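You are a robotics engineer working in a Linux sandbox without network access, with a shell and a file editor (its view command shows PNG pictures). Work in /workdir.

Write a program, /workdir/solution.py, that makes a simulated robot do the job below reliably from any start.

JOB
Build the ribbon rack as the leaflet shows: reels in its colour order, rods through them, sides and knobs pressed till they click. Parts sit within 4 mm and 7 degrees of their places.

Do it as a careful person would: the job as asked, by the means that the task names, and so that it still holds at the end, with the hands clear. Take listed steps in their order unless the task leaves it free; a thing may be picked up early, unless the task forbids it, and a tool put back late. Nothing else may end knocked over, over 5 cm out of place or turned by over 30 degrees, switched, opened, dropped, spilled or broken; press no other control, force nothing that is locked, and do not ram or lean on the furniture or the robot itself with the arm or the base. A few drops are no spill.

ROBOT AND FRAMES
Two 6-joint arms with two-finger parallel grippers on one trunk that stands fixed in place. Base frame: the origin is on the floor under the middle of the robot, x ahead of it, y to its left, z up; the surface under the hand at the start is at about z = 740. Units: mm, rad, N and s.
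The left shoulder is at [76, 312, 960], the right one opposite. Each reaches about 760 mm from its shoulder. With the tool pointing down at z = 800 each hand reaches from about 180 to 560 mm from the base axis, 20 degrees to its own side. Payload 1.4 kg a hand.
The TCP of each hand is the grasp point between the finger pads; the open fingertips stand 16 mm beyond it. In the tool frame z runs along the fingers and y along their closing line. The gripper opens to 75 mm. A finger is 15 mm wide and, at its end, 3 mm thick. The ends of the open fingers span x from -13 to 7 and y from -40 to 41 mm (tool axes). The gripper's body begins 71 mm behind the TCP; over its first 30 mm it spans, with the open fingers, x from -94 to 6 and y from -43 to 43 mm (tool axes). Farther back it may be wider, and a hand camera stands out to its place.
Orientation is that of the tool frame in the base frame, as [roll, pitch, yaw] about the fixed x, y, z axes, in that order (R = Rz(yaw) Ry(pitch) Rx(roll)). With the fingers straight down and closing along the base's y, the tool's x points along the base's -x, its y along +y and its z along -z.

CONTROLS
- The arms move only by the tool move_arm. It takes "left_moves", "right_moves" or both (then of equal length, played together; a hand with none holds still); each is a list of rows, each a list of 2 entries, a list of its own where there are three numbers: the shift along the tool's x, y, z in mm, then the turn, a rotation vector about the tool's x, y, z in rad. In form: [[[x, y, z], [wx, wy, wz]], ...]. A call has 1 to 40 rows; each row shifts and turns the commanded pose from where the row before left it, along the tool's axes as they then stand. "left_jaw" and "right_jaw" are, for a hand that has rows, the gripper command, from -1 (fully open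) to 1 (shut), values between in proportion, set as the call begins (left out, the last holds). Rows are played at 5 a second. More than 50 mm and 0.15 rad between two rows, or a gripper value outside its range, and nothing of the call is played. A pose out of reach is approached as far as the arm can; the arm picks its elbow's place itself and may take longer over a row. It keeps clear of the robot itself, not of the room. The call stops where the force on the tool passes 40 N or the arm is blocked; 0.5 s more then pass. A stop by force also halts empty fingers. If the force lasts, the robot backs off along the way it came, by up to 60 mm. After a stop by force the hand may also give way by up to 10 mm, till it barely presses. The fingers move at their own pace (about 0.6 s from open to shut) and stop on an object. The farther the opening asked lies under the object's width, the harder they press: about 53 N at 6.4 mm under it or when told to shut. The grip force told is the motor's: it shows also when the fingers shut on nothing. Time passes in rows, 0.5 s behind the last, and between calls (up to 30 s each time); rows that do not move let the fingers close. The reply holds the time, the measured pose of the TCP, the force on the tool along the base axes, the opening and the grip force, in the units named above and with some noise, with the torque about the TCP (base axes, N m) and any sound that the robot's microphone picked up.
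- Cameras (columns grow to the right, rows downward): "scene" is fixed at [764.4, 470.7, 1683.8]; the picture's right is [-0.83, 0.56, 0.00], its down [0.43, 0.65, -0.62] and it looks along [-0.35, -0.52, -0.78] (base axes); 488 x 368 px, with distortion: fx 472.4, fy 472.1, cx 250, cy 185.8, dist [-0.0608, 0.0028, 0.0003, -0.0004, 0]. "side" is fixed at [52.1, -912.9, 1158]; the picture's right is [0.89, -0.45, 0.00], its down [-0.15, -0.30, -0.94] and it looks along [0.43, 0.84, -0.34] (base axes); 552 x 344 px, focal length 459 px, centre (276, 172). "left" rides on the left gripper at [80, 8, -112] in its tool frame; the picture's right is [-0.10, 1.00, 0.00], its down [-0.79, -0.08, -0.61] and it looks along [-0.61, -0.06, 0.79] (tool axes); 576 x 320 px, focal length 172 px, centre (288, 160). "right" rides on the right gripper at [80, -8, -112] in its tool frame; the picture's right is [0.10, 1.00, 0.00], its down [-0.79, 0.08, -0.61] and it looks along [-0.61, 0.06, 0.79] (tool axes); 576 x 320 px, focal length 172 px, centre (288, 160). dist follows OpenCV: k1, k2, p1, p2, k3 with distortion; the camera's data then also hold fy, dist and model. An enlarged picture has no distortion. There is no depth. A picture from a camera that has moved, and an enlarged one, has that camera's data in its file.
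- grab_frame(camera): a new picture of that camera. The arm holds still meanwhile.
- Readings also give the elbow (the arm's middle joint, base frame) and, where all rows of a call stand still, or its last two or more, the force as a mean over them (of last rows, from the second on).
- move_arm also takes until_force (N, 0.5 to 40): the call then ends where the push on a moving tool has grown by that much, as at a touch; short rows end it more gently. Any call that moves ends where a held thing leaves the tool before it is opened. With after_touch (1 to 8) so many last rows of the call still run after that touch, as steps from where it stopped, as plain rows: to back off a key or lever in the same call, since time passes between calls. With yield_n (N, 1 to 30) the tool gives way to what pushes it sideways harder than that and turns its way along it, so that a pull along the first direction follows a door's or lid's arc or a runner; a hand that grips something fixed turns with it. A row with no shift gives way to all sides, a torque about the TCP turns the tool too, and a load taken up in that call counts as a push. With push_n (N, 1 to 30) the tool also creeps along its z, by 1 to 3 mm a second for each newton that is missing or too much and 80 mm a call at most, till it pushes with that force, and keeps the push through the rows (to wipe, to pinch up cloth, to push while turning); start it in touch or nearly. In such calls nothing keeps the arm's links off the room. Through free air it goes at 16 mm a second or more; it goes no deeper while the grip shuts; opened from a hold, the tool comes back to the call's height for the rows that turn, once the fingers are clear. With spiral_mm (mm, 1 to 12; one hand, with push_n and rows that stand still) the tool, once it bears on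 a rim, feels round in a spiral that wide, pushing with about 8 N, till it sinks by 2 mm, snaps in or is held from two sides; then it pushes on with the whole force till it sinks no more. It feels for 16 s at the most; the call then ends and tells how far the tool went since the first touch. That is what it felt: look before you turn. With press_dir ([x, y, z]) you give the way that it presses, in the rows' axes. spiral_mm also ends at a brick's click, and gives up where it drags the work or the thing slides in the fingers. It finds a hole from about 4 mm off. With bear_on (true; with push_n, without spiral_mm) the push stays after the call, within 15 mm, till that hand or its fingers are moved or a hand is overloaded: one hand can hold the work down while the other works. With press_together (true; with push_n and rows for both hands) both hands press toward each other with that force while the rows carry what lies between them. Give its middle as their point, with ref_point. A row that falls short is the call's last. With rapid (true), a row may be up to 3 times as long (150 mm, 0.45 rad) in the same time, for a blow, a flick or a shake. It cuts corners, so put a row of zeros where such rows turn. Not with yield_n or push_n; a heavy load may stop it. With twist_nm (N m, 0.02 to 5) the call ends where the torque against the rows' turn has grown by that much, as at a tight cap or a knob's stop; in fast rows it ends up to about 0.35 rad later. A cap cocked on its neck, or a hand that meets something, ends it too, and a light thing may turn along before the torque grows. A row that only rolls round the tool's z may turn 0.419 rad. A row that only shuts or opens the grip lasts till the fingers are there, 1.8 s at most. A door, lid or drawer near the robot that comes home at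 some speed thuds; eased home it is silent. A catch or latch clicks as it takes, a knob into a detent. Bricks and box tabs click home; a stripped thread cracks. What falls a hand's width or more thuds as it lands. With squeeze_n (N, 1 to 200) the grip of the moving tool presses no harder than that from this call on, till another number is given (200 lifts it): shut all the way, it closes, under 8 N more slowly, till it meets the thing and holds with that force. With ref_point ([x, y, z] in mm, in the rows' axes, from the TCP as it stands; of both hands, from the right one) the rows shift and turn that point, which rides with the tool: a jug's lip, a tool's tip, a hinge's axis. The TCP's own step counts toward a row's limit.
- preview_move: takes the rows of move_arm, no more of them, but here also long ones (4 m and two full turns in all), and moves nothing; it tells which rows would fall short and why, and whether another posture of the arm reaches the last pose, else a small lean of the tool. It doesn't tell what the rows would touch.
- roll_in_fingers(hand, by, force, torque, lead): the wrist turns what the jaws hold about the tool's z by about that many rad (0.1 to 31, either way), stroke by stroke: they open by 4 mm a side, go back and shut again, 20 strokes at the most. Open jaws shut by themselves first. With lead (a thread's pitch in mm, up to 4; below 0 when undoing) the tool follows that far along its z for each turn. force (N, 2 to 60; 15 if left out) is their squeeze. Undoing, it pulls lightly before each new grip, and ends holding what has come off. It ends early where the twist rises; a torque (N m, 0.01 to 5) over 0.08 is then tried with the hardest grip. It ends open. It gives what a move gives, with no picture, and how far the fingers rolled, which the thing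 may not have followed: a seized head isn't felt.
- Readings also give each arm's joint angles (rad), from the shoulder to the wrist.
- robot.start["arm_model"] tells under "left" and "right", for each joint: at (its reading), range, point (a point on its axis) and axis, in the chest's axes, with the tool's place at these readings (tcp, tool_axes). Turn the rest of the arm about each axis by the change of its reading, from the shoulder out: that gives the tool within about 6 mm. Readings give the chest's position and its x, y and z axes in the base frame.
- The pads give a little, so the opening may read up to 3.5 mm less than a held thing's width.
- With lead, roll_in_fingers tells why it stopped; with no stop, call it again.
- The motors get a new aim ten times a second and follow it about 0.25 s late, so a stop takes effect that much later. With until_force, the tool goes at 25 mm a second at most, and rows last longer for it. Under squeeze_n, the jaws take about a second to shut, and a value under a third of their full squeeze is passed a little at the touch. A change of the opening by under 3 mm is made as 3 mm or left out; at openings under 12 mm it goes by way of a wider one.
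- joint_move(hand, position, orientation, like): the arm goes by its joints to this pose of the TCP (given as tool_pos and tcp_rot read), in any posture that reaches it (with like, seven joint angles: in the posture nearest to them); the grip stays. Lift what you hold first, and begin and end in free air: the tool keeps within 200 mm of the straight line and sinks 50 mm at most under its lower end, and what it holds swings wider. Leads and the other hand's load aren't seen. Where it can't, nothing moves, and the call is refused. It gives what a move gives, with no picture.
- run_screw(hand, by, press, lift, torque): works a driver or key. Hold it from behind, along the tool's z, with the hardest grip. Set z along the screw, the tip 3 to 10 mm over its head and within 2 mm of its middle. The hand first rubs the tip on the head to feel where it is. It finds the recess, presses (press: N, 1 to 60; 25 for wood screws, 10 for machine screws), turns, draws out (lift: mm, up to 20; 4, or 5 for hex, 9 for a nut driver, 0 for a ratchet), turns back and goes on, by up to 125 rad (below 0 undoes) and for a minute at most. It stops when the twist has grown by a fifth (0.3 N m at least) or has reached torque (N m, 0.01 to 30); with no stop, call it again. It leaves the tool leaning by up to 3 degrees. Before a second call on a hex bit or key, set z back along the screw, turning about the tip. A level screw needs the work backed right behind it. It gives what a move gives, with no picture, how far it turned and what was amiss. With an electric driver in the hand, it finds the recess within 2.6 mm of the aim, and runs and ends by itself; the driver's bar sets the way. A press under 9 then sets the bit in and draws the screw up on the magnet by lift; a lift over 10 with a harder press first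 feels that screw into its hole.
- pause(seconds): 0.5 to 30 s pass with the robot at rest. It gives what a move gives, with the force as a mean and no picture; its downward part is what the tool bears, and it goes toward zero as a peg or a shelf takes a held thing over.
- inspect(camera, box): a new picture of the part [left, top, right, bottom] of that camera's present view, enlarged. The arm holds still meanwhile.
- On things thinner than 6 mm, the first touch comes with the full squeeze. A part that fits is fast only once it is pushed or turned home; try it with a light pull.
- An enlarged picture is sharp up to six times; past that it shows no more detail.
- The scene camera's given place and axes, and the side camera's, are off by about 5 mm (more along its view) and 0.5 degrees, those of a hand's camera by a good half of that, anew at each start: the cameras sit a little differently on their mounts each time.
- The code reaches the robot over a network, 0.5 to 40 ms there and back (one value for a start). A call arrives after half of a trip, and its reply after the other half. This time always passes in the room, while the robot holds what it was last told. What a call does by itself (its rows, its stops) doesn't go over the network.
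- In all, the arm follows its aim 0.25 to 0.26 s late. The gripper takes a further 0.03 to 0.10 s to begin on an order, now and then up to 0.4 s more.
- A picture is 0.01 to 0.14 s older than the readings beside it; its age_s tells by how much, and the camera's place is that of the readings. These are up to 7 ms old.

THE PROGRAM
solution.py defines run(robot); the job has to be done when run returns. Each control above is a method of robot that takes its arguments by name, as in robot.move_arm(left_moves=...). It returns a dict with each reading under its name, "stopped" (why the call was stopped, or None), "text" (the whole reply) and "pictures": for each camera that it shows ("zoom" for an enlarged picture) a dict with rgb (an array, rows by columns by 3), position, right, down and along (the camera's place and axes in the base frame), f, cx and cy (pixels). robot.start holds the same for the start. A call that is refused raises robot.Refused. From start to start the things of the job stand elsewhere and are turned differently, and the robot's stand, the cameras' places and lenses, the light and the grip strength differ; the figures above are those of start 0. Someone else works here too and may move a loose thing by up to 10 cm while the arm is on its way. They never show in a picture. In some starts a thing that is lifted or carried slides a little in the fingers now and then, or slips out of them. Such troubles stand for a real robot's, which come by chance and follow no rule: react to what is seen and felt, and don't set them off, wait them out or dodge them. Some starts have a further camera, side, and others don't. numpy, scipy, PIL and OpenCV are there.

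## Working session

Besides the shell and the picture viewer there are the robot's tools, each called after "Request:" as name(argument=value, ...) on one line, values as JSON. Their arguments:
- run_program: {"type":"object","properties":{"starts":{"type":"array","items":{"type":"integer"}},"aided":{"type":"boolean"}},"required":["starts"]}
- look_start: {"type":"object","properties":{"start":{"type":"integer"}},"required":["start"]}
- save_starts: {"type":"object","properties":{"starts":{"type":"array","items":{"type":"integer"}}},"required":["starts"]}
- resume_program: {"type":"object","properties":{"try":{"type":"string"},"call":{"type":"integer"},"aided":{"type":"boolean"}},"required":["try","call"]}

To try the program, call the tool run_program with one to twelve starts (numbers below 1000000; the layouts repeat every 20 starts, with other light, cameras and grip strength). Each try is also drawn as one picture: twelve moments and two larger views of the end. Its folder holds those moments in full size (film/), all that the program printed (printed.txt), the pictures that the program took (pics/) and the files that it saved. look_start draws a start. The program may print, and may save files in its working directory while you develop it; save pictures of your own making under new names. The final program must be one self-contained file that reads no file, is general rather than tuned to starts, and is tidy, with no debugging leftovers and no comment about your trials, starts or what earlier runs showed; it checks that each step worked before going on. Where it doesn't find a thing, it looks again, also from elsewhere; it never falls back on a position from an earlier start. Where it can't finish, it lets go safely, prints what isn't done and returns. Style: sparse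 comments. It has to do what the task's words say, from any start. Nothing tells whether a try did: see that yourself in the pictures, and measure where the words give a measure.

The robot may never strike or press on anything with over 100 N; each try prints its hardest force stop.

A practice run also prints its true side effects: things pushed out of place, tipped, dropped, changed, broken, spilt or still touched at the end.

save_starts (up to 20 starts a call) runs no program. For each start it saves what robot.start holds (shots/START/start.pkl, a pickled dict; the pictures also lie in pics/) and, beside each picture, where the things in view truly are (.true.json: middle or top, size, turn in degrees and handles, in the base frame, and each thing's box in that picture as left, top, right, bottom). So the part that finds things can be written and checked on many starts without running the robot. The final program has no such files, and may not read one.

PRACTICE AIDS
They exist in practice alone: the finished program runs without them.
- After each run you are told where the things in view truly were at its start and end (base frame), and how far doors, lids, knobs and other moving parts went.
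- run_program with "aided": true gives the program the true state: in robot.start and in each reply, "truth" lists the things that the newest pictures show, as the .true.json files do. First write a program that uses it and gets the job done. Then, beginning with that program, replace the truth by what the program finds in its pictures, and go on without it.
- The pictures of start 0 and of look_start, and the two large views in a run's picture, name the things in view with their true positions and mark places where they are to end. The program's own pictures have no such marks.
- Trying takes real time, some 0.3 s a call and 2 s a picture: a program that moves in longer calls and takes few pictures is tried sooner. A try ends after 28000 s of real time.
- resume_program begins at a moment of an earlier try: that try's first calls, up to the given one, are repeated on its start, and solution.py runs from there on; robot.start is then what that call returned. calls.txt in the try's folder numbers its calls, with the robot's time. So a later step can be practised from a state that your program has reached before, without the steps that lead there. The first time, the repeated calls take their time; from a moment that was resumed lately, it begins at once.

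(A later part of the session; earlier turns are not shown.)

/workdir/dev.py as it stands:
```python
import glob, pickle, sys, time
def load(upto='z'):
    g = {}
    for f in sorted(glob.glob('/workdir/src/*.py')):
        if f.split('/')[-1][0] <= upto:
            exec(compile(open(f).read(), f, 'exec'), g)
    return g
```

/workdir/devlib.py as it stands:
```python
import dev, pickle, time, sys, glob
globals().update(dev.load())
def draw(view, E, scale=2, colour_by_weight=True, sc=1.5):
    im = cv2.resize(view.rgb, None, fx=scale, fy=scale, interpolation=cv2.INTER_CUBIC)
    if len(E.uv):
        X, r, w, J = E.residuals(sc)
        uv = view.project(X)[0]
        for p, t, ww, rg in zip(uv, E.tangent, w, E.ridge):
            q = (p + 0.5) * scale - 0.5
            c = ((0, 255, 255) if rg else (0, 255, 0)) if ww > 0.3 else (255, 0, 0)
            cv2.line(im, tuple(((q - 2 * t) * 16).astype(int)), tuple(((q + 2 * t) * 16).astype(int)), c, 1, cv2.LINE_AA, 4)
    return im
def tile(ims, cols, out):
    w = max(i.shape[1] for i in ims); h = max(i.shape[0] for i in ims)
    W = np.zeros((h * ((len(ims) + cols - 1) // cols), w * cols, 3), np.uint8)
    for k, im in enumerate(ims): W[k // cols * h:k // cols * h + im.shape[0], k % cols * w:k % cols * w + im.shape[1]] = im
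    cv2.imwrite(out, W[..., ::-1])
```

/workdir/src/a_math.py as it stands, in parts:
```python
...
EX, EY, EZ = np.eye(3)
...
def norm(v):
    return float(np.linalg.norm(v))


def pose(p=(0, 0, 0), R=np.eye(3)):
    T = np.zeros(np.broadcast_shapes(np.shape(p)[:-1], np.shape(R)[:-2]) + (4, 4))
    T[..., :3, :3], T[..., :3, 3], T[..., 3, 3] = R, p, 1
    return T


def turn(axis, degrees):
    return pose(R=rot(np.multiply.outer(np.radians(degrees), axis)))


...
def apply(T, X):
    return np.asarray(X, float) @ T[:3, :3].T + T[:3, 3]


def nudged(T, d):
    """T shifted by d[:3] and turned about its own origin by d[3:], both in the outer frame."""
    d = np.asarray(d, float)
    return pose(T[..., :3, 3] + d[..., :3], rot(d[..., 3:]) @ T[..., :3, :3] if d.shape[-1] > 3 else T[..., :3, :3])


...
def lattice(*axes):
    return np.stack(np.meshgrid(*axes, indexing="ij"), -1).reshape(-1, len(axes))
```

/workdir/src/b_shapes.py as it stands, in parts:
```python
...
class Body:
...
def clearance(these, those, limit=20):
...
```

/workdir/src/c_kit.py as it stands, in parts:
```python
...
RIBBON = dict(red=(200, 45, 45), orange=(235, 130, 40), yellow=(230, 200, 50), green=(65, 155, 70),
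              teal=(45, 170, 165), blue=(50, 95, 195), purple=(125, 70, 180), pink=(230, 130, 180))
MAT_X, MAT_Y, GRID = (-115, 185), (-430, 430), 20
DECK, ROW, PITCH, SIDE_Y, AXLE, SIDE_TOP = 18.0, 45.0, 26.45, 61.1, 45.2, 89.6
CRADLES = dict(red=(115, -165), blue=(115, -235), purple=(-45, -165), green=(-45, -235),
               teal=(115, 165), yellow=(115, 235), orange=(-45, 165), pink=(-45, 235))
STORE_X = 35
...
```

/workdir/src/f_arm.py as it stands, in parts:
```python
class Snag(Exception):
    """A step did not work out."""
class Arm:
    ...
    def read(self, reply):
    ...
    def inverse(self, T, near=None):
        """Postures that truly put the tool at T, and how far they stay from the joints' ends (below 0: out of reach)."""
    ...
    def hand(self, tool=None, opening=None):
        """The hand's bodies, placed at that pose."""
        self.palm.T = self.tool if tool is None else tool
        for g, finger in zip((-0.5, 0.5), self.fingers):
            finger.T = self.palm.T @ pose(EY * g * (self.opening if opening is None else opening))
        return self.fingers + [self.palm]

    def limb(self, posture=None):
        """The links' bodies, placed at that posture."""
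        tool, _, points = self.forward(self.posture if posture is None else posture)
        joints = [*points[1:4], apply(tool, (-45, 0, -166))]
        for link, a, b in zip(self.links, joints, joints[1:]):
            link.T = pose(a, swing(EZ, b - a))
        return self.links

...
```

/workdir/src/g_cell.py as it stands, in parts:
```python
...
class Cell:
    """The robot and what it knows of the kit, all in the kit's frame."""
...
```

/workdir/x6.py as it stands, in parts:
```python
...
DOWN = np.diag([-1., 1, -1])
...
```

```bash
cd /workdir && cat > src/h_plan.py <<'EOF'
def grasps(spots, yaws, axis, tilts, pads):
    """Tool poses in a part's frame: over each spot, turned and tilted, with that spot at `pads` in the tool's axes."""
    return [pose(s) @ turn(axis, t) @ turn(EZ, yaw) @ DOWN @ pose(-np.array(p))
            for s in spots for yaw in yaws for t in tilts for p in pads]


class Kind:
    """How parts of one kind are taken: `turns` are the rotations under which such a part stays the same."""

    def __init__(self, width, squeeze, turns, holds):
        self.width, self.squeeze, self.turns, self.holds = width, squeeze, np.array(turns), np.array(holds)
        self.round = len(turns) > 4


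SPINS, HALVES = turn(EY, np.arange(0, 360, 10)), turn(EZ, [0, 180])
KINDS = dict(
    reel=Kind(54, 20, [s @ h for s in SPINS for h in HALVES], grasps([(0, 0, 0)], [90], EX, range(-49, 50, 7), [(-2, 0, 2)])),
    side=Kind(11.7, 200, HALVES, grasps([(0, 0, 60)], [0], EY, range(-40, 41, 8), [(-2, 0, 0)])),
    rail=Kind(21.5, 30, HALVES, grasps([(0, 0, 0)], [90], EX, range(-40, 41, 8), [(-2, 0, 8), (-1, 0, 12)])),
    rod=Kind(21.8, 200, SPINS, grasps([(0, 7.7, 0)], [-90], EX, [-45], [(0, 0, 14)])
             + grasps([(0, 7.7, 0)], [-90, 90], EX, [-25, 0, 25], [(0, 0, 10)])),
    knob=Kind(21.8, 200, SPINS, grasps([(0, 0, 0)], [90], EX, [45], [(0, 0, 14)])
              + grasps([(0, 0, 0)], [-90, 90], EX, [-25, 0, 25], [(0, 0, 11)])))


def upright(part, T):
    """The same pose of a round part, spun so that its own z points up."""
    if not KINDS[part.kind].round:
        return T
    return T @ turn(EY, np.degrees(np.arctan2(T[2, 0], T[2, 2])))


class Holds:
    """The ways in which one arm can hold a part at the pose T, coming in along the offsets in `way`."""

    def __init__(self, cell, arm, part, T, way, spare):
        self.cell, self.arm, self.part, self.T, self.way = cell, arm, part, T, np.array(way, float)
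        kind = KINDS[part.kind]
        self.opening = min(kind.width + spare, WIDEST)
        self.tools = upright(part, T) @ kind.turns @ kind.holds[:, None]
        tilt = np.arccos(np.clip(-self.tools[..., 2, 2], -1, 1))
        level = np.abs(self.tools[..., 2, 1])
        self.cost = np.where(tilt < 1.05, (tilt / 0.6) ** 2 + (level / 0.4) ** 2, np.inf)
        self.postures = np.zeros(self.cost.shape + (len(way), 6))
        near = None
        for i, offset in enumerate(self.way):
            live = np.isfinite(self.cost)
            if live.any():
                q, room = arm.inverse(nudged(self.tools[live], offset), near if near is None else near[live])
                strain = (np.maximum(1.15 - q[:, 2], 0) / 0.3) ** 2 + (np.maximum(0.2 - room, 0) / 0.15) ** 2
                self.cost[live] += np.where(room > 0, strain / len(way), np.inf)
                self.postures[live, i] = q
            near = self.postures[:, :, i]
        self.checked = {}

    def best(self, hold):
        """Cost and tool pose of the best clear way to use this grasp."""
        if hold not in self.checked:
            arm, found = self.arm, (np.inf, None)
            obstacles = [b for b in self.cell.parts.values() if b is not self.part] + self.cell.keep_out
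            for k in np.argsort(self.cost[hold]):
                if self.cost[hold, k] >= found[0]:
                    break
                least = 8
                for offset, posture in zip(self.way, self.postures[hold, k]):
                    if least > 1.5:
                        *fingers, palm = arm.hand(nudged(self.tools[hold, k], offset), self.opening)
                        least = min(clearance(fingers, obstacles, least), clearance([palm] + arm.limb(posture)[1:], obstacles, least + 7) - 7)
                cost = self.cost[hold, k] + 4 / least if least > 1.5 else np.inf
                found = min(found, (cost, self.tools[hold, k]), key=lambda f: f[0])
            self.checked[hold] = found
        return self.checked[hold]


def best_carry(sources, goals):
    """Of the arms' holds at two places, the cheapest pair with one grasp: cost, arm, tool pose here and there."""
    bounds = [(a.cost[j].min() + b.cost[j].min(), j, a, b) for a, b in zip(sources, goals) for j in range(len(a.cost))]
    best = np.inf, None, None, None
    for bound, j, a, b in sorted(bounds, key=lambda x: x[0]):
        if bound >= best[0]:
            break
        if np.isfinite(b.best(j)[0]) and a.best(j)[0] + b.best(j)[0] < best[0]:
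            best = a.best(j)[0] + b.best(j)[0], a.arm, a.best(j)[1], b.best(j)[1]
    return best
EOF
cat > t14.py <<'EOF'
from devlib import *
np.set_printoptions(suppress=True, linewidth=200, precision=2, floatmode='fixed')
class R: pass
UP=[0*EZ,25*EZ,60*EZ]
for s in (int(a) for a in sys.argv[1:]):
    r=R(); r.start=pickle.load(open(f'shots/{s}/start.pkl','rb')); c=Cell(r); P=c.parts
    print('start',s,c.kit[:3,3].round())
    jobs=[(n,pose((x,(1.5-i)*PITCH,AXLE)),UP) for x,row in ((45,'teal blue purple pink'),(-45,'red orange yellow green')) for i,n in enumerate(row.split())]
    jobs+=[('left side',pose((0,SIDE_Y,DECK)),UP),('right side',pose((0,-SIDE_Y,DECK)),UP)]
    jobs+=[(n,pose((x,66.3,AXLE)),[0*EY,80*EY,160*EY,160*EY+50*EZ]) for n,x in (('left rod',45),('right rod',-45))]
    jobs+=[(n,pose((x,-77,AXLE)),[0*EY,-25*EY,-25*EY+50*EZ]) for n,x in (('right knob',45),('left knob',-45))]
    jobs+=[('rail',pose((0,0,95.4)),UP)]
    for n,T,way in jobs:
        t=time.time(); p=P[n]
        src=[Holds(c,a,p,p.T,UP,14) for a in c.arms]; dst=[Holds(c,a,p,T,way,8) for a in c.arms]
        cost,arm,A,B=best_carry(src,dst)
        d=lambda a,X:(X[:3,2],round(float(a.inverse(X)[0][2]),2),round(float(a.inverse(X)[0][5]),2))
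        if arm: print('%-10s %.1f'%(n,cost),arm.name[0],'pick',*d(arm,A),'place',*d(arm,B),'%.1fs'%(time.time()-t))
        else: print(n,'NONE src',[[j for j in range(len(h.cost)) if np.isfinite(h.best(j)[0])] for h in src],'dst',[[(j,round(h.best(j)[0],1)) for j in range(len(h.cost)) if np.isfinite(h.best(j)[0])] for h in dst])
        p.T=T
EOF
python3 t14.py 0 17
```

```text
start 0 [ 402.00 -147.00  752.00]
teal       2.9 r pick [ 0.16  0.36 -0.92] 1.02 -0.96 place [ 0.00  0.36 -0.93] 1.61 -1.13 0.7s
blue       1.3 r pick [ 0.00 -0.12 -0.99] 1.34 -1.62 place [ 0.00  0.12 -0.99] 1.7 1.83 0.8s
purple     1.2 r pick [ 0.00  0.00 -1.00] 2.21 -1.47 place [-0.00 -0.00 -1.00] 1.69 1.82 1.0s
pink       1.8 r pick [ 0.00  0.24 -0.97] 1.19 -0.64 place [-0.00 -0.24 -0.97] 1.63 1.86 0.6s
red        1.2 r pick [ 0.00  0.00 -1.00] 1.32 -1.51 place [ 0.00  0.00 -1.00] 1.8 -0.9 0.7s
orange     1.5 r pick [ 0.00  0.00 -1.00] 1.26 -0.69 place [ 0.00  0.00 -1.00] 1.88 -0.96 0.9s
yellow     4.8 r pick [ 0.14  0.57 -0.81] 0.95 -0.88 place [ 0.00  0.57 -0.82] 2.22 -1.26 1.0s
green      1.2 r pick [ 0.00  0.00 -1.00] 2.21 -1.71 place [-0.00 -0.00 -1.00] 2.16 1.8 1.0s
left side  2.2 l pick [ 0.41  0.00 -0.91] 2.04 0.19 place [ 0.41  0.00 -0.91] 1.1 0.85 0.1s
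right side 1.1 r pick [ 0.14  0.00 -0.99] 1.35 -0.51 place [ 0.14  0.00 -0.99] 1.84 0.25 0.1s
left rod   7.4 l pick [ 0.71 -0.00 -0.71] 2.65 0.46 place [ 0.00 -0.71 -0.71] 1.47 -0.78 0.3s
right rod NONE src [[], [0, 1, 2, 3]] dst [[(0, np.float64(3.5))], []]
right knob 2.2 r pick [ 0.00 -0.00 -1.00] 1.77 1.33 place [ 0.00 -0.00 -1.00] 1.73 1.65 0.4s
left knob NONE src [[1, 2, 4], [5]] dst [[], [(0, np.float64(2.5)), (2, np.float64(1.1)), (3, np.float64(1.8))]]
rail       1.4 r pick [ 0.00  0.14 -0.99] 1.04 1.75 place [ 0.00 -0.14 -0.99] 1.52 -1.0 0.4s
start 17 [ 504.00 -147.00  748.00]
teal       8.3 r pick [ 0.32  0.36 -0.88] 0.7 1.95 place [ 0.00  0.36 -0.93] 1.04 1.77 0.8s
blue       4.7 r pick [ 0.32 -0.36 -0.88] 1.12 -1.54 place [ 0.00  0.36 -0.93] 1.06 1.71 0.8s
purple     1.8 r pick [ 0.00 -0.12 -0.99] 1.68 -1.45 place [ 0.00  0.12 -0.99] 1.0 1.72 0.9s
pink       3.7 r pick [ 0.16  0.36 -0.92] 1.05 -0.8 place [ 0.16  0.36 -0.92] 1.36 -1.37 0.6s
red        4.5 r pick [ 0.34 -0.12 -0.93] 1.15 -1.48 place [ 0.00 -0.12 -0.99] 1.16 -1.01 0.9s
orange     2.2 r pick [ 0.17  0.12 -0.98] 1.11 -0.85 place [ 0.00  0.12 -0.99] 1.45 -1.14 0.6s
yellow NONE src [[5, 6], []] dst [[(12, np.float64(3.6)), (13, np.float64(3.1)), (14, np.float64(4.3))], [(0, np.float64(3.6)), (1, np.float64(2.5)), (2, np.float64(2.0)), (3, np.float64(1.5)), (4, np.float64(1.2)), (5, np.float64(1.0)), (6, np.float64(0.7)), (7, np.float64(0.7)), (8, np.float64(0.9)), (9, np.float64(1.2)), (10, np.float64(1.4)), (11, np.float64(1.7)), (12, np.float64(2.0)), (13, np.float64(2.4)), (14, np.float64(3.0))]]
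green      1.2 r pick [ 0.00  0.00 -1.00] 1.69 -1.68 place [-0.00 -0.00 -1.00] 1.65 1.74 1.0s
left side  4.7 l pick [ 0.64  0.00 -0.77] 1.9 0.14 place [ 0.64  0.00 -0.77] 0.94 0.68 0.1s
right side 2.1 r pick [ 0.41  0.00 -0.91] 1.12 -0.43 place [ 0.41  0.00 -0.91] 1.67 0.19 0.1s
left rod   6.0 l pick [ 0.71 -0.00 -0.71] 2.28 0.32 place [ 0.12 -0.71 -0.70] 1.02 -0.92 0.2s
right rod NONE src [[], [0, 1, 2]] dst [[(0, np.float64(3.5))], []]
right knob 2.6 r pick [ 0.00 -0.00 -1.00] 1.08 1.38 place [ 0.17 -0.00 -0.98] 1.38 1.63 0.3s
left knob NONE src [[1, 4, 5], []] dst [[], [(0, np.float64(2.5)), (2, np.float64(1.1)), (3, np.float64(1.8))]]
rail NONE src [[], []] dst [[], [(1, np.float64(2.2)), (2, np.float64(1.4)), (3, np.float64(1.4)), (4, np.float64(1.0)), (5, np.float64(1.0)), (6, np.float64(0.7)), (7, np.float64(0.7)), (8, np.float64(0.6)), (9, np.float64(0.6)), (10, np.float64(0.7)), (11, np.float64(0.7)), (12, np.float64(1.2)), (13, np.float64(1.3)), (14, np.float64(0.9)), (15, np.float64(0.9)), (16, np.float64(1.0)), (17, np.float64(1.0)), (18, np.float64(1.4)), (19, np.float64(1.4)), (20, np.float64(1.9)), (21, np.float64(1.9))]]
```

```bash
cd /workdir && python3 - <<'EOF'
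s=open('src/h_plan.py').read()
s=s.replace('''    rail=Kind(21.5, 30, HALVES, grasps([(0, 0, 0)], [90], EX, range(-40, 41, 8), [(-2, 0, 8), (-1, 0, 12)])),''',
'''    rail=Kind(21.5, 30, HALVES, [turn(EY, roll) @ g for roll in (0, -28, 28)
                                 for g in grasps([(0, 0, 0)], [90], EX, range(-36, 37, 12), [(-2, 0, 8), (-1, 0, 12)])]),''')
s+='''

LIFT = [0 * EZ, 25 * EZ, 60 * EZ]


def rests(cell, part):
    """Free places where a part may wait to be taken anew, the handiest first."""
    if part.kind == "reel":
        poses = [pose((x, y, 27)) for x, y in CRADLES.values()]
    elif part.kind == "side":
        poses = [pose((STORE_X, g * 375, 12.5)) for g in (-1, 1)]
    else:
        lying = dict(rod=pose(10.7 * EZ) @ turn(EX, 2.3), knob=pose(10.9 * EZ), rail=pose(5.8 * EZ))[part.kind]
        poses = [pose(p) @ turn(EZ, yaw) @ lying for p in lattice(range(-75, 160, 37), range(-345, 346, 30), [0]) for yaw in range(0, 360, 90)]
    poses.sort(key=lambda T: norm(apply(cell.kit, T[:3, 3])[:2] - (330, 0)))
    mat, now = cell.parts["mat"], part.T
    others = [b for b in cell.parts.values() if b not in (part, mat)]
    blocks = Body("blocks", mat.solids[2:], mat.T)
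    for T in poses:
        part.T = T
        X = apply(T, part.skin)
        free = clearance([part], others) > 15 and (part.kind in ("reel", "side") or clearance([part], [blocks]) > 12)
        part.T = now
        if free and MAT_X[0] + 10 < X[:, 0].min() and X[:, 0].max() < MAT_X[1] - 10:
            yield T


def plan_carry(cell, part, goal, way):
    """The next carry towards the goal: arm, tool pose at the part and at the end, and where the part then is."""
    sources = [Holds(cell, arm, part, part.T, LIFT, 14) for arm in cell.arms]
    goals = [Holds(cell, arm, part, goal, way, 8) for arm in cell.arms]
    cost, *carry = best_carry(sources, goals)
    options = [(cost, carry, goal)]
    if cost > 7:
        for T in itertools.islice(rests(cell, part), 40):
            here = [Holds(cell, arm, part, T, LIFT, 14) for arm in cell.arms]
            second = best_carry(here, goals)[0]
            if np.isfinite(second):
                first, *carry = best_carry(sources, here)
                options.append((max(first, second) + 0.2 * min(first, second) + 3, carry, T))
            if sum(np.isfinite(o[0]) for o in options) > 5:
                break
    cost, carry, T = min(options, key=lambda o: o[0])
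    if not np.isfinite(cost):
        raise Snag(f"there is no way to take the {part.name}")
    return (*carry, T)
'''
open('src/h_plan.py','w').write(s)
EOF
cat > t14.py <<'EOF'
from devlib import *
np.set_printoptions(suppress=True, linewidth=200, precision=2, floatmode='fixed')
class R: pass
UP=LIFT
for s in (int(a) for a in sys.argv[1:]):
    r=R(); r.start=pickle.load(open(f'shots/{s}/start.pkl','rb')); c=Cell(r); P=c.parts
    out=[]
    jobs=[(n,pose((x,(1.5-i)*PITCH,AXLE)),UP) for x,row in ((45,'teal blue purple pink'),(-45,'red orange yellow green')) for i,n in enumerate(row.split())]
    jobs+=[('left side',pose((0,SIDE_Y,DECK)),UP),('right side',pose((0,-SIDE_Y,DECK)),UP)]
    jobs+=[(n,pose((x,66.3,AXLE)),[0*EY,80*EY,160*EY,160*EY+50*EZ]) for n,x in (('left rod',45),('right rod',-45))]
    jobs+=[(n,pose((x,-77,AXLE)),[0*EY,-25*EY,-25*EY+50*EZ]) for n,x in (('right knob',45),('left knob',-45))]
    jobs+=[('rail',pose((0,0,95.4)),UP)]
    t=time.time()
    for n,T,way in jobs:
        p=P[n]; o=n+':'
        for k in range(3):
            try: arm,A,B,to=plan_carry(c,p,T,way)
            except Snag: o+='NONE'; break
            o+=arm.name[0]+'%.1f/%.1f'%(arm.inverse(A)[0][2],arm.inverse(B)[0][2]); p.T=to
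            if to is T: break
            o+='>(%d,%d,%d)>'%(*to[:2,3],np.degrees(np.arctan2(to[1,0],to[0,0])))
        p.T=T; out.append(o)
    print(s,c.kit[:2,3].round(),'%.0fs'%(time.time()-t),*out)
EOF
python3 - <<'EOF'
import json
for s in range(20):
    j=json.load(open(f'/workdir/shots/{s}/pics/000_scene.true.json')); j=j if isinstance(j,list) else j['things']
    print(s,[ (x.get('centre') or x.get('middle'))[:2] for x in j if x['name']=='rack base'],end='; ')
EOF
python3 t14.py 0 2 17 18 10
```

```text
0 [[394.0, -140.0]]; 1 [[394.0, -140.0]]; 2 [[344.0, -190.0]]; 3 [[394.0, -140.0]]; 4 [[444.0, -90.0]]; 5 [[394.0, -140.0]]; 6 [[444.0, -90.0]]; 7 [[344.0, -90.0]]; 8 [[444.0, -140.0]]; 9 [[344.0, -190.0]]; 10 [[344.0, -190.0]]; 11 [[344.0, -140.0]]; 12 [[394.0, -140.0]]; 13 [[394.0, -140.0]]; 14 [[344.0, -190.0]]; 15 [[444.0, -140.0]]; 16 [[394.0, -140.0]]; 17 [[494.0, -140.0]]; 18 [[394.0, -40.0]]; 19 [[444.0, -90.0]]; 0 [ 402.00 -147.00] 13s teal:r1.0/1.6 blue:r1.3/1.7 purple:r2.2/1.7 pink:r1.2/1.6 red:r1.3/1.8 orange:r1.3/1.9 yellow:r1.0/2.2 green:r2.2/2.2 left side:l2.0/1.1 right side:r1.4/1.8 left rod:l2.7/1.5 right rod:NONE right knob:r1.8/1.7 left knob:l1.6/1.5>(36,135,90)>r1.1/2.2 rail:r1.1/1.9
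2 [ 337.00 -203.00] 15s teal:r1.1/1.9 blue:r1.5/2.0 purple:r2.5/2.1 pink:r1.4/2.1 red:r1.7/2.2 orange:r1.7/2.5 yellow:r1.0/2.4 green:r2.2/2.5 left side:l2.2/0.9 right side:r1.3/2.0 left rod:r1.1/1.3>(110,105,0)>l1.4/1.6 right rod:NONE right knob:r2.0/2.1 left knob:l1.3/1.0>(36,165,90)>r1.4/2.4 rail:r1.4/2.0
17 [ 504.00 -147.00] 18s teal:r0.7/1.0 blue:r1.1/1.1 purple:r1.7/1.0 pink:r1.0/1.4 red:r1.1/1.2 orange:r1.1/1.5 yellow:l1.1/1.2>(-45,235,0)>r1.0/1.6 green:r1.7/1.7 left side:l1.9/0.9 right side:r1.1/1.7 left rod:l2.3/1.0 right rod:r2.2/1.0>(-75,345,90)>l2.5/1.4 right knob:r1.1/1.4 left knob:l1.1/1.9>(-75,285,0)>r1.3/1.7 rail:NONE
18 [397.00 -42.00] 11s teal:l1.2/1.2 blue:r1.4/1.2 purple:r2.1/1.2 pink:l2.2/1.0 red:r1.3/1.4 orange:l1.9/1.2 yellow:l1.3/1.2 green:r2.2/1.7 left side:l1.6/1.2 right side:r1.5/1.5 left rod:l2.5/1.2>(110,105,0)>l1.4/1.8 right rod:NONE right knob:r1.9/1.6 left knob:l1.6/1.1 rail:r1.0/1.8
10 [ 352.00 -194.00] 14s teal:r1.2/1.9 blue:r1.6/2.0 purple:r2.4/2.0 pink:r1.3/2.0 red:r1.7/2.1 orange:r1.6/2.4 yellow:r1.1/2.4 green:r2.2/2.4 left side:l2.3/1.1 right side:r1.3/2.0 left rod:NONE right rod:NONE right knob:r1.9/2.0 left knob:l1.2/1.0>(36,165,90)>r1.3/2.4 rail:r1.3/2.0
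```

```bash
cd /workdir && python3 - <<'EOF'
s=open('src/h_plan.py').read()
s=s.replace("lattice(range(-75, 160, 37), range(-345, 346, 30), [0]) for yaw in range(0, 360, 90)]","lattice(range(-85, 170, 20), range(-340, 341, 20), [0])\n                 for yaw in range(0, 360, 45)]")
s=s.replace('''    blocks = Body("blocks", mat.solids[2:], mat.T)
    for T in poses:
        part.T = T
        X = apply(T, part.skin)
        free = clearance([part], others) > 15 and (part.kind in ("reel", "side") or clearance([part], [blocks]) > 12)
        part.T = now
        if free and MAT_X[0] + 10 < X[:, 0].min() and X[:, 0].max() < MAT_X[1] - 10:
            yield T
''','''    if part.kind not in ("reel", "side"):
        others.append(Body("blocks", mat.solids[2:], mat.T))
    given = []
    for T in poses:
        x = apply(T, part.skin)[:, 0]
        if MAT_X[0] + 5 < x.min() and x.max() < MAT_X[1] - 5 and all(np.abs(T - G).max() > 30 or T[:3, 0] @ G[:3, 0] < 0.9 for G in given):
            part.T = T
            free = clearance([part], others, 13) >= 13
            part.T = now
            if free:
                given.append(T)
                yield T
''')
s=s.replace("itertools.islice(rests(cell, part), 40)","itertools.islice(rests(cell, part), 150)")
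s=s.replace("for roll in (0, -28, 28)","for roll in (0, -24, 24, -34, 34)").replace("[(-2, 0, 8), (-1, 0, 12)])]),","[(-2, 0, 7), (-1, 0, 10)])]),")
open('src/h_plan.py','w').write(s)
EOF
python3 t14.py 0 2 17 18 10 4 7 8 11
```

```text
0 [ 402.00 -147.00] 22s teal:r1.0/1.6 blue:r1.3/1.7 purple:r2.2/1.7 pink:r1.2/1.6 red:r1.3/1.8 orange:r1.3/1.9 yellow:r1.0/2.2 green:r2.2/2.2 left side:l2.0/1.1 right side:r1.4/1.8 left rod:l2.7/1.5 right rod:r1.8/1.4>(-25,120,90)>l1.9/1.9 right knob:r1.8/1.7 left knob:l1.2/1.5>(-65,120,135)>r1.5/2.2 rail:r1.1/1.9
2 [ 337.00 -203.00] 21s teal:r1.1/1.9 blue:r1.5/2.0 purple:r2.5/2.1 pink:r1.4/2.1 red:r1.7/2.2 orange:r1.7/2.5 yellow:r1.0/2.4 green:r2.2/2.5 left side:l2.2/0.9 right side:r1.3/2.0 left rod:NONE right rod:NONE right knob:r2.0/2.1 left knob:l1.3/1.5>(-5,200,90)>r1.5/2.4 rail:r1.4/2.0
17 [ 504.00 -147.00] 23s teal:r0.7/1.0 blue:r1.1/1.1 purple:r1.7/1.0 pink:r1.0/1.4 red:r1.1/1.2 orange:r1.1/1.5 yellow:l1.1/1.2>(-45,235,0)>r1.0/1.6 green:r1.7/1.7 left side:l1.9/0.9 right side:r1.1/1.7 left rod:l2.3/1.0 right rod:r1.2/1.1>(-85,120,90)>l1.8/1.4 right knob:r1.1/1.4 left knob:l0.9/1.8>(-85,200,90)>r0.9/1.7 rail:NONE
18 [397.00 -42.00] 15s teal:l1.2/1.2 blue:r1.4/1.2 purple:r2.1/1.2 pink:l2.2/1.0 red:r1.3/1.4 orange:l1.9/1.2 yellow:l1.3/1.2 green:r2.2/1.7 left side:l1.6/1.2 right side:r1.5/1.5 left rod:l2.0/1.6>(-25,120,90)>l2.4/1.8 right rod:r2.0/1.8>(-25,-120,90)>l1.1/2.2 right knob:r1.9/1.6 left knob:l1.6/1.1 rail:r1.0/1.8
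10 [ 352.00 -194.00] 19s teal:r1.2/1.9 blue:r1.6/2.0 purple:r2.4/2.0 pink:r1.3/2.0 red:r1.7/2.1 orange:r1.6/2.4 yellow:r1.1/2.4 green:r2.2/2.4 left side:l2.3/1.1 right side:r1.3/2.0 left rod:NONE right rod:NONE right knob:r1.9/2.0 left knob:l1.2/1.5>(-45,200,45)>r1.8/2.4 rail:r1.3/2.0
4 [443.00 -79.00] 23s teal:l1.1/1.1 blue:r1.4/1.1 purple:r2.0/1.1 pink:r1.2/1.5 red:r1.3/1.3 orange:l1.8/1.1 yellow:l1.2/1.2 green:r2.0/1.7 left side:l1.7/1.1 right side:r1.3/1.5 left rod:l2.6/1.4 right rod:r2.6/1.1>(-85,340,135)>l2.5/1.9 right knob:r1.6/1.4 left knob:l1.2/1.7>(-85,120,135)>r1.0/1.9 rail:r0.6/1.8
7 [352.00 -93.00] 21s teal:l1.3/1.1 blue:r1.6/1.5 purple:r2.4/1.6 pink:r1.0/1.8 red:r1.6/1.8 orange:l2.0/1.2 yellow:l1.5/1.3 green:r2.4/2.1 left side:l2.0/1.3 right side:r1.6/1.8 left rod:NONE right rod:NONE right knob:r2.1/1.9 left knob:l1.7/1.8>(-25,120,135)>r1.3/2.3 rail:r1.1/1.8
8 [ 452.00 -144.00] 29s teal:r1.0/1.5 blue:r1.3/1.4 purple:r2.0/1.4 pink:r1.1/1.3 red:r1.3/1.6 orange:r1.1/1.7 yellow:l1.1/1.0>(-45,165,0)>r1.1/1.8 green:r2.0/1.9 left side:l2.0/1.0 right side:r1.3/1.7 left rod:l2.5/1.1 right rod:r2.5/1.5>(-85,340,135)>l2.3/1.7 right knob:r1.5/1.4 left knob:l1.2/1.4>(-85,120,135)>r1.3/1.9 rail:NONE
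11 [ 342.00 -126.00] 21s teal:l1.4/1.2 blue:r1.7/1.7 purple:r2.4/2.0 pink:r1.1/1.9 red:r1.7/2.0 orange:r1.4/2.1 yellow:l1.5/1.1 green:r2.5/2.2 left side:l2.0/1.2 right side:r1.6/1.9 left rod:NONE right rod:NONE right knob:r2.1/2.0 left knob:l1.6/1.6>(-5,120,135)>r1.4/2.4 rail:r1.2/1.8
```

```bash
cd /workdir && cat > t15.py <<'EOF'
from devlib import *
np.set_printoptions(suppress=True, linewidth=200, precision=2, floatmode='fixed')
class R: pass
r=R(); r.start=pickle.load(open(f'shots/17/start.pkl','rb')); c=Cell(r); P=c.parts
for n in RIBBON: P[n].T=pose((0,0,45))
P['left side'].T=pose((0,SIDE_Y,DECK));P['right side'].T=pose((0,-SIDE_Y,DECK))
p=P['rail']; a=c.arms[1]; h=Holds(c,a,p,p.T,LIFT,14)
obst=[b for b in P.values() if b is not p]+c.keep_out
for j in range(len(h.cost)):
    k=h.cost[j].argmin()
    if np.isfinite(h.cost[j,k]):
        *f,palm=a.hand(h.tools[j,k],36); L=a.limb(h.postures[j,k,0])[1:]
        print(j,k,'%.1f'%h.cost[j,k],h.tools[j,k][:3,2],h.tools[j,k][:3,0],{b.name:round(d,1) for b in obst if (d:=clearance(f,[b]))<5},{b.name:round(d,1) for b in obst if (d:=clearance([palm]+L,[b]))<12})
EOF
python3 t15.py
```

```text
22 0 2.6 [ 0.40  0.21 -0.89] [ 0.08 -0.98 -0.19] {'mat': np.float64(-3.3)} {'left side': np.float64(-6.7)}
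23 0 2.6 [ 0.40  0.21 -0.89] [ 0.08 -0.98 -0.19] {'mat': np.float64(-0.5)} {'left side': np.float64(-6.7)}
24 0 2.3 [ 0.37  0.41 -0.83] [ 0.17 -0.91 -0.37] {'mat': np.float64(-3.8), 'left side': np.float64(4.5)} {'left side': np.float64(1.4), 'right side': np.float64(6.8)}
25 0 2.3 [ 0.37  0.41 -0.83] [ 0.17 -0.91 -0.37] {'mat': np.float64(-0.9), 'left side': np.float64(3.9)} {'left side': np.float64(4.4), 'right side': np.float64(6.4)}
26 0 2.7 [ 0.33  0.59 -0.74] [ 0.24 -0.81 -0.54] {'mat': np.float64(-3.9)} {'right side': np.float64(0.9)}
27 0 2.7 [ 0.33  0.59 -0.74] [ 0.24 -0.81 -0.54] {'mat': np.float64(-1.1)} {'right side': np.float64(-0.5)}
28 1 3.6 [ 0.33  0.59 -0.74] [-0.24  0.81  0.54] {'mat': np.float64(-4.8)} {'mat': np.float64(1.5), 'base': np.float64(8.8), 'right side': np.float64(0.6)}
29 1 3.5 [ 0.33  0.59 -0.74] [-0.24  0.81  0.54] {'mat': np.float64(-4.9)} {'mat': np.float64(3.2), 'base': np.float64(9.0), 'right side': np.float64(-0.5)}
30 1 2.4 [ 0.37  0.41 -0.83] [-0.17  0.91  0.37] {'mat': np.float64(-2.1)} {'right side': np.float64(0.9)}
31 1 2.4 [ 0.37  0.41 -0.83] [-0.17  0.91  0.37] {'mat': np.float64(0.0)} {'right side': np.float64(-0.5)}
32 1 1.9 [ 0.40  0.21 -0.89] [-0.08  0.98  0.19] {'mat': np.float64(-2.3)} {'right side': np.float64(-1.9)}
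33 1 1.9 [ 0.40  0.21 -0.89] [-0.08  0.98  0.19] {'mat': np.float64(0.2), 'right side': np.float64(4.5)} {'right side': np.float64(-3.0)}
34 1 2.0 [ 0.41 -0.00 -0.91] [ 0.00  1.00 -0.00] {'mat': np.float64(-2.4)} {'right side': np.float64(-4.6)}
35 1 2.0 [ 0.41 -0.00 -0.91] [ 0.00  1.00 -0.00] {'mat': np.float64(0.3)} {'right side': np.float64(-4.6)}
36 1 3.2 [ 0.40 -0.21 -0.89] [ 0.08  0.98 -0.19] {'mat': np.float64(-3.3)} {'right side': np.float64(-6.7)}
37 1 3.1 [ 0.40 -0.21 -0.89] [ 0.08  0.98 -0.19] {'mat': np.float64(-0.5)} {'right side': np.float64(-6.7)}
46 0 4.6 [ 0.55 -0.21 -0.81] [-0.12 -0.98  0.17] {'mat': np.float64(-4.6), 'left side': np.float64(-1.5)} {'left side': np.float64(-13.1)}
47 0 4.5 [ 0.55 -0.21 -0.81] [-0.12 -0.98  0.17] {'mat': np.float64(-2.4), 'left side': np.float64(-3.0)} {'left side': np.float64(-11.9)}
48 0 3.0 [ 0.56  0.00 -0.83] [ 0.00 -1.00 -0.00] {'mat': np.float64(-4.8)} {'left side': np.float64(-10.1)}
49 0 3.0 [ 0.56  0.00 -0.83] [ 0.00 -1.00 -0.00] {'mat': np.float64(-2.3), 'left side': np.float64(4.3)} {'left side': np.float64(-11.2)}
50 0 3.0 [ 0.55  0.21 -0.81] [ 0.12 -0.98 -0.17] {'mat': np.float64(-4.6), 'left side': np.float64(1.1)} {'left side': np.float64(-13.4)}
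51 0 3.0 [ 0.55  0.21 -0.81] [ 0.12 -0.98 -0.17] {'mat': np.float64(-3.0), 'left side': np.float64(-0.6)} {'left side': np.float64(-11.7)}
52 0 3.4 [ 0.51  0.41 -0.76] [ 0.23 -0.91 -0.34] {'mat': np.float64(-4.8), 'left side': np.float64(-4.0)} {'left side': np.float64(0.1), 'right side': np.float64(6.4)}
53 0 3.4 [ 0.51  0.41 -0.76] [ 0.23 -0.91 -0.34] {'mat': np.float64(-3.4), 'left side': np.float64(-4.4)} {'left side': np.float64(0.4), 'right side': np.float64(5.5)}
54 0 3.9 [ 0.45  0.59 -0.67] [ 0.33 -0.81 -0.49] {'mat': np.float64(-4.8), 'right side': np.float64(2.8)} {'base': np.float64(9.5), 'right side': np.float64(-5.2)}
55 0 3.9 [ 0.45  0.59 -0.67] [ 0.33 -0.81 -0.49] {'mat': np.float64(-3.6), 'right side': np.float64(1.6)} {'right side': np.float64(-4.4)}
56 1 3.9 [ 0.45  0.59 -0.67] [-0.33  0.81  0.49] {'mat': np.float64(-4.8), 'base': np.float64(5.0), 'right side': np.float64(2.8)} {'mat': np.float64(-5.0), 'base': np.float64(3.9), 'right side': np.float64(-4.9)}
57 1 3.9 [ 0.45  0.59 -0.67] [-0.33  0.81  0.49] {'mat': np.float64(-4.4), 'right side': np.float64(2.0)} {'mat': np.float64(-3.5), 'base': np.float64(4.8), 'right side': np.float64(-4.4)}
58 1 3.4 [ 0.51  0.41 -0.76] [-0.23  0.91  0.34] {'mat': np.float64(-4.5), 'right side': np.float64(1.9)} {'base': np.float64(5.6), 'right side': np.float64(-5.5)}
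59 1 3.4 [ 0.51  0.41 -0.76] [-0.23  0.91  0.34] {'mat': np.float64(-2.6), 'right side': np.float64(0.1)} {'base': np.float64(7.6), 'right side': np.float64(-4.4)}
60 1 3.0 [ 0.55  0.21 -0.81] [-0.12  0.98  0.17] {'mat': np.float64(-4.6), 'right side': np.float64(-1.5)} {'right side': np.float64(-13.1)}
61 1 3.0 [ 0.55  0.21 -0.81] [-0.12  0.98  0.17] {'mat': np.float64(-2.4), 'right side': np.float64(-3.0)} {'right side': np.float64(-11.9)}
62 1 2.9 [ 0.56 -0.00 -0.83] [ 0.00  1.00 -0.00] {'mat': np.float64(-4.8)} {'right side': np.float64(-10.1)}
63 1 2.9 [ 0.56 -0.00 -0.83] [ 0.00  1.00 -0.00] {'mat': np.float64(-2.3), 'right side': np.float64(4.3)} {'right side': np.float64(-11.2)}
64 1 3.1 [ 0.55 -0.21 -0.81] [ 0.12  0.98 -0.17] {'mat': np.float64(-4.6), 'right side': np.float64(1.1)} {'right side': np.float64(-13.4)}
65 1 3.1 [ 0.55 -0.21 -0.81] [ 0.12  0.98 -0.17] {'mat': np.float64(-3.0), 'right side': np.float64(-0.6)} {'right side': np.float64(-11.7)}
66 1 4.3 [ 0.51 -0.41 -0.76] [ 0.23  0.91 -0.34] {'mat': np.float64(-4.8), 'right side': np.float64(-4.0)} {'left side': np.float64(6.4), 'right side': np.float64(0.1)}
67 1 4.2 [ 0.51 -0.41 -0.76] [ 0.23  0.91 -0.34] {'mat': np.float64(-3.4), 'right side': np.float64(-4.4)} {'left side': np.float64(5.5), 'right side': np.float64(0.4)}
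```

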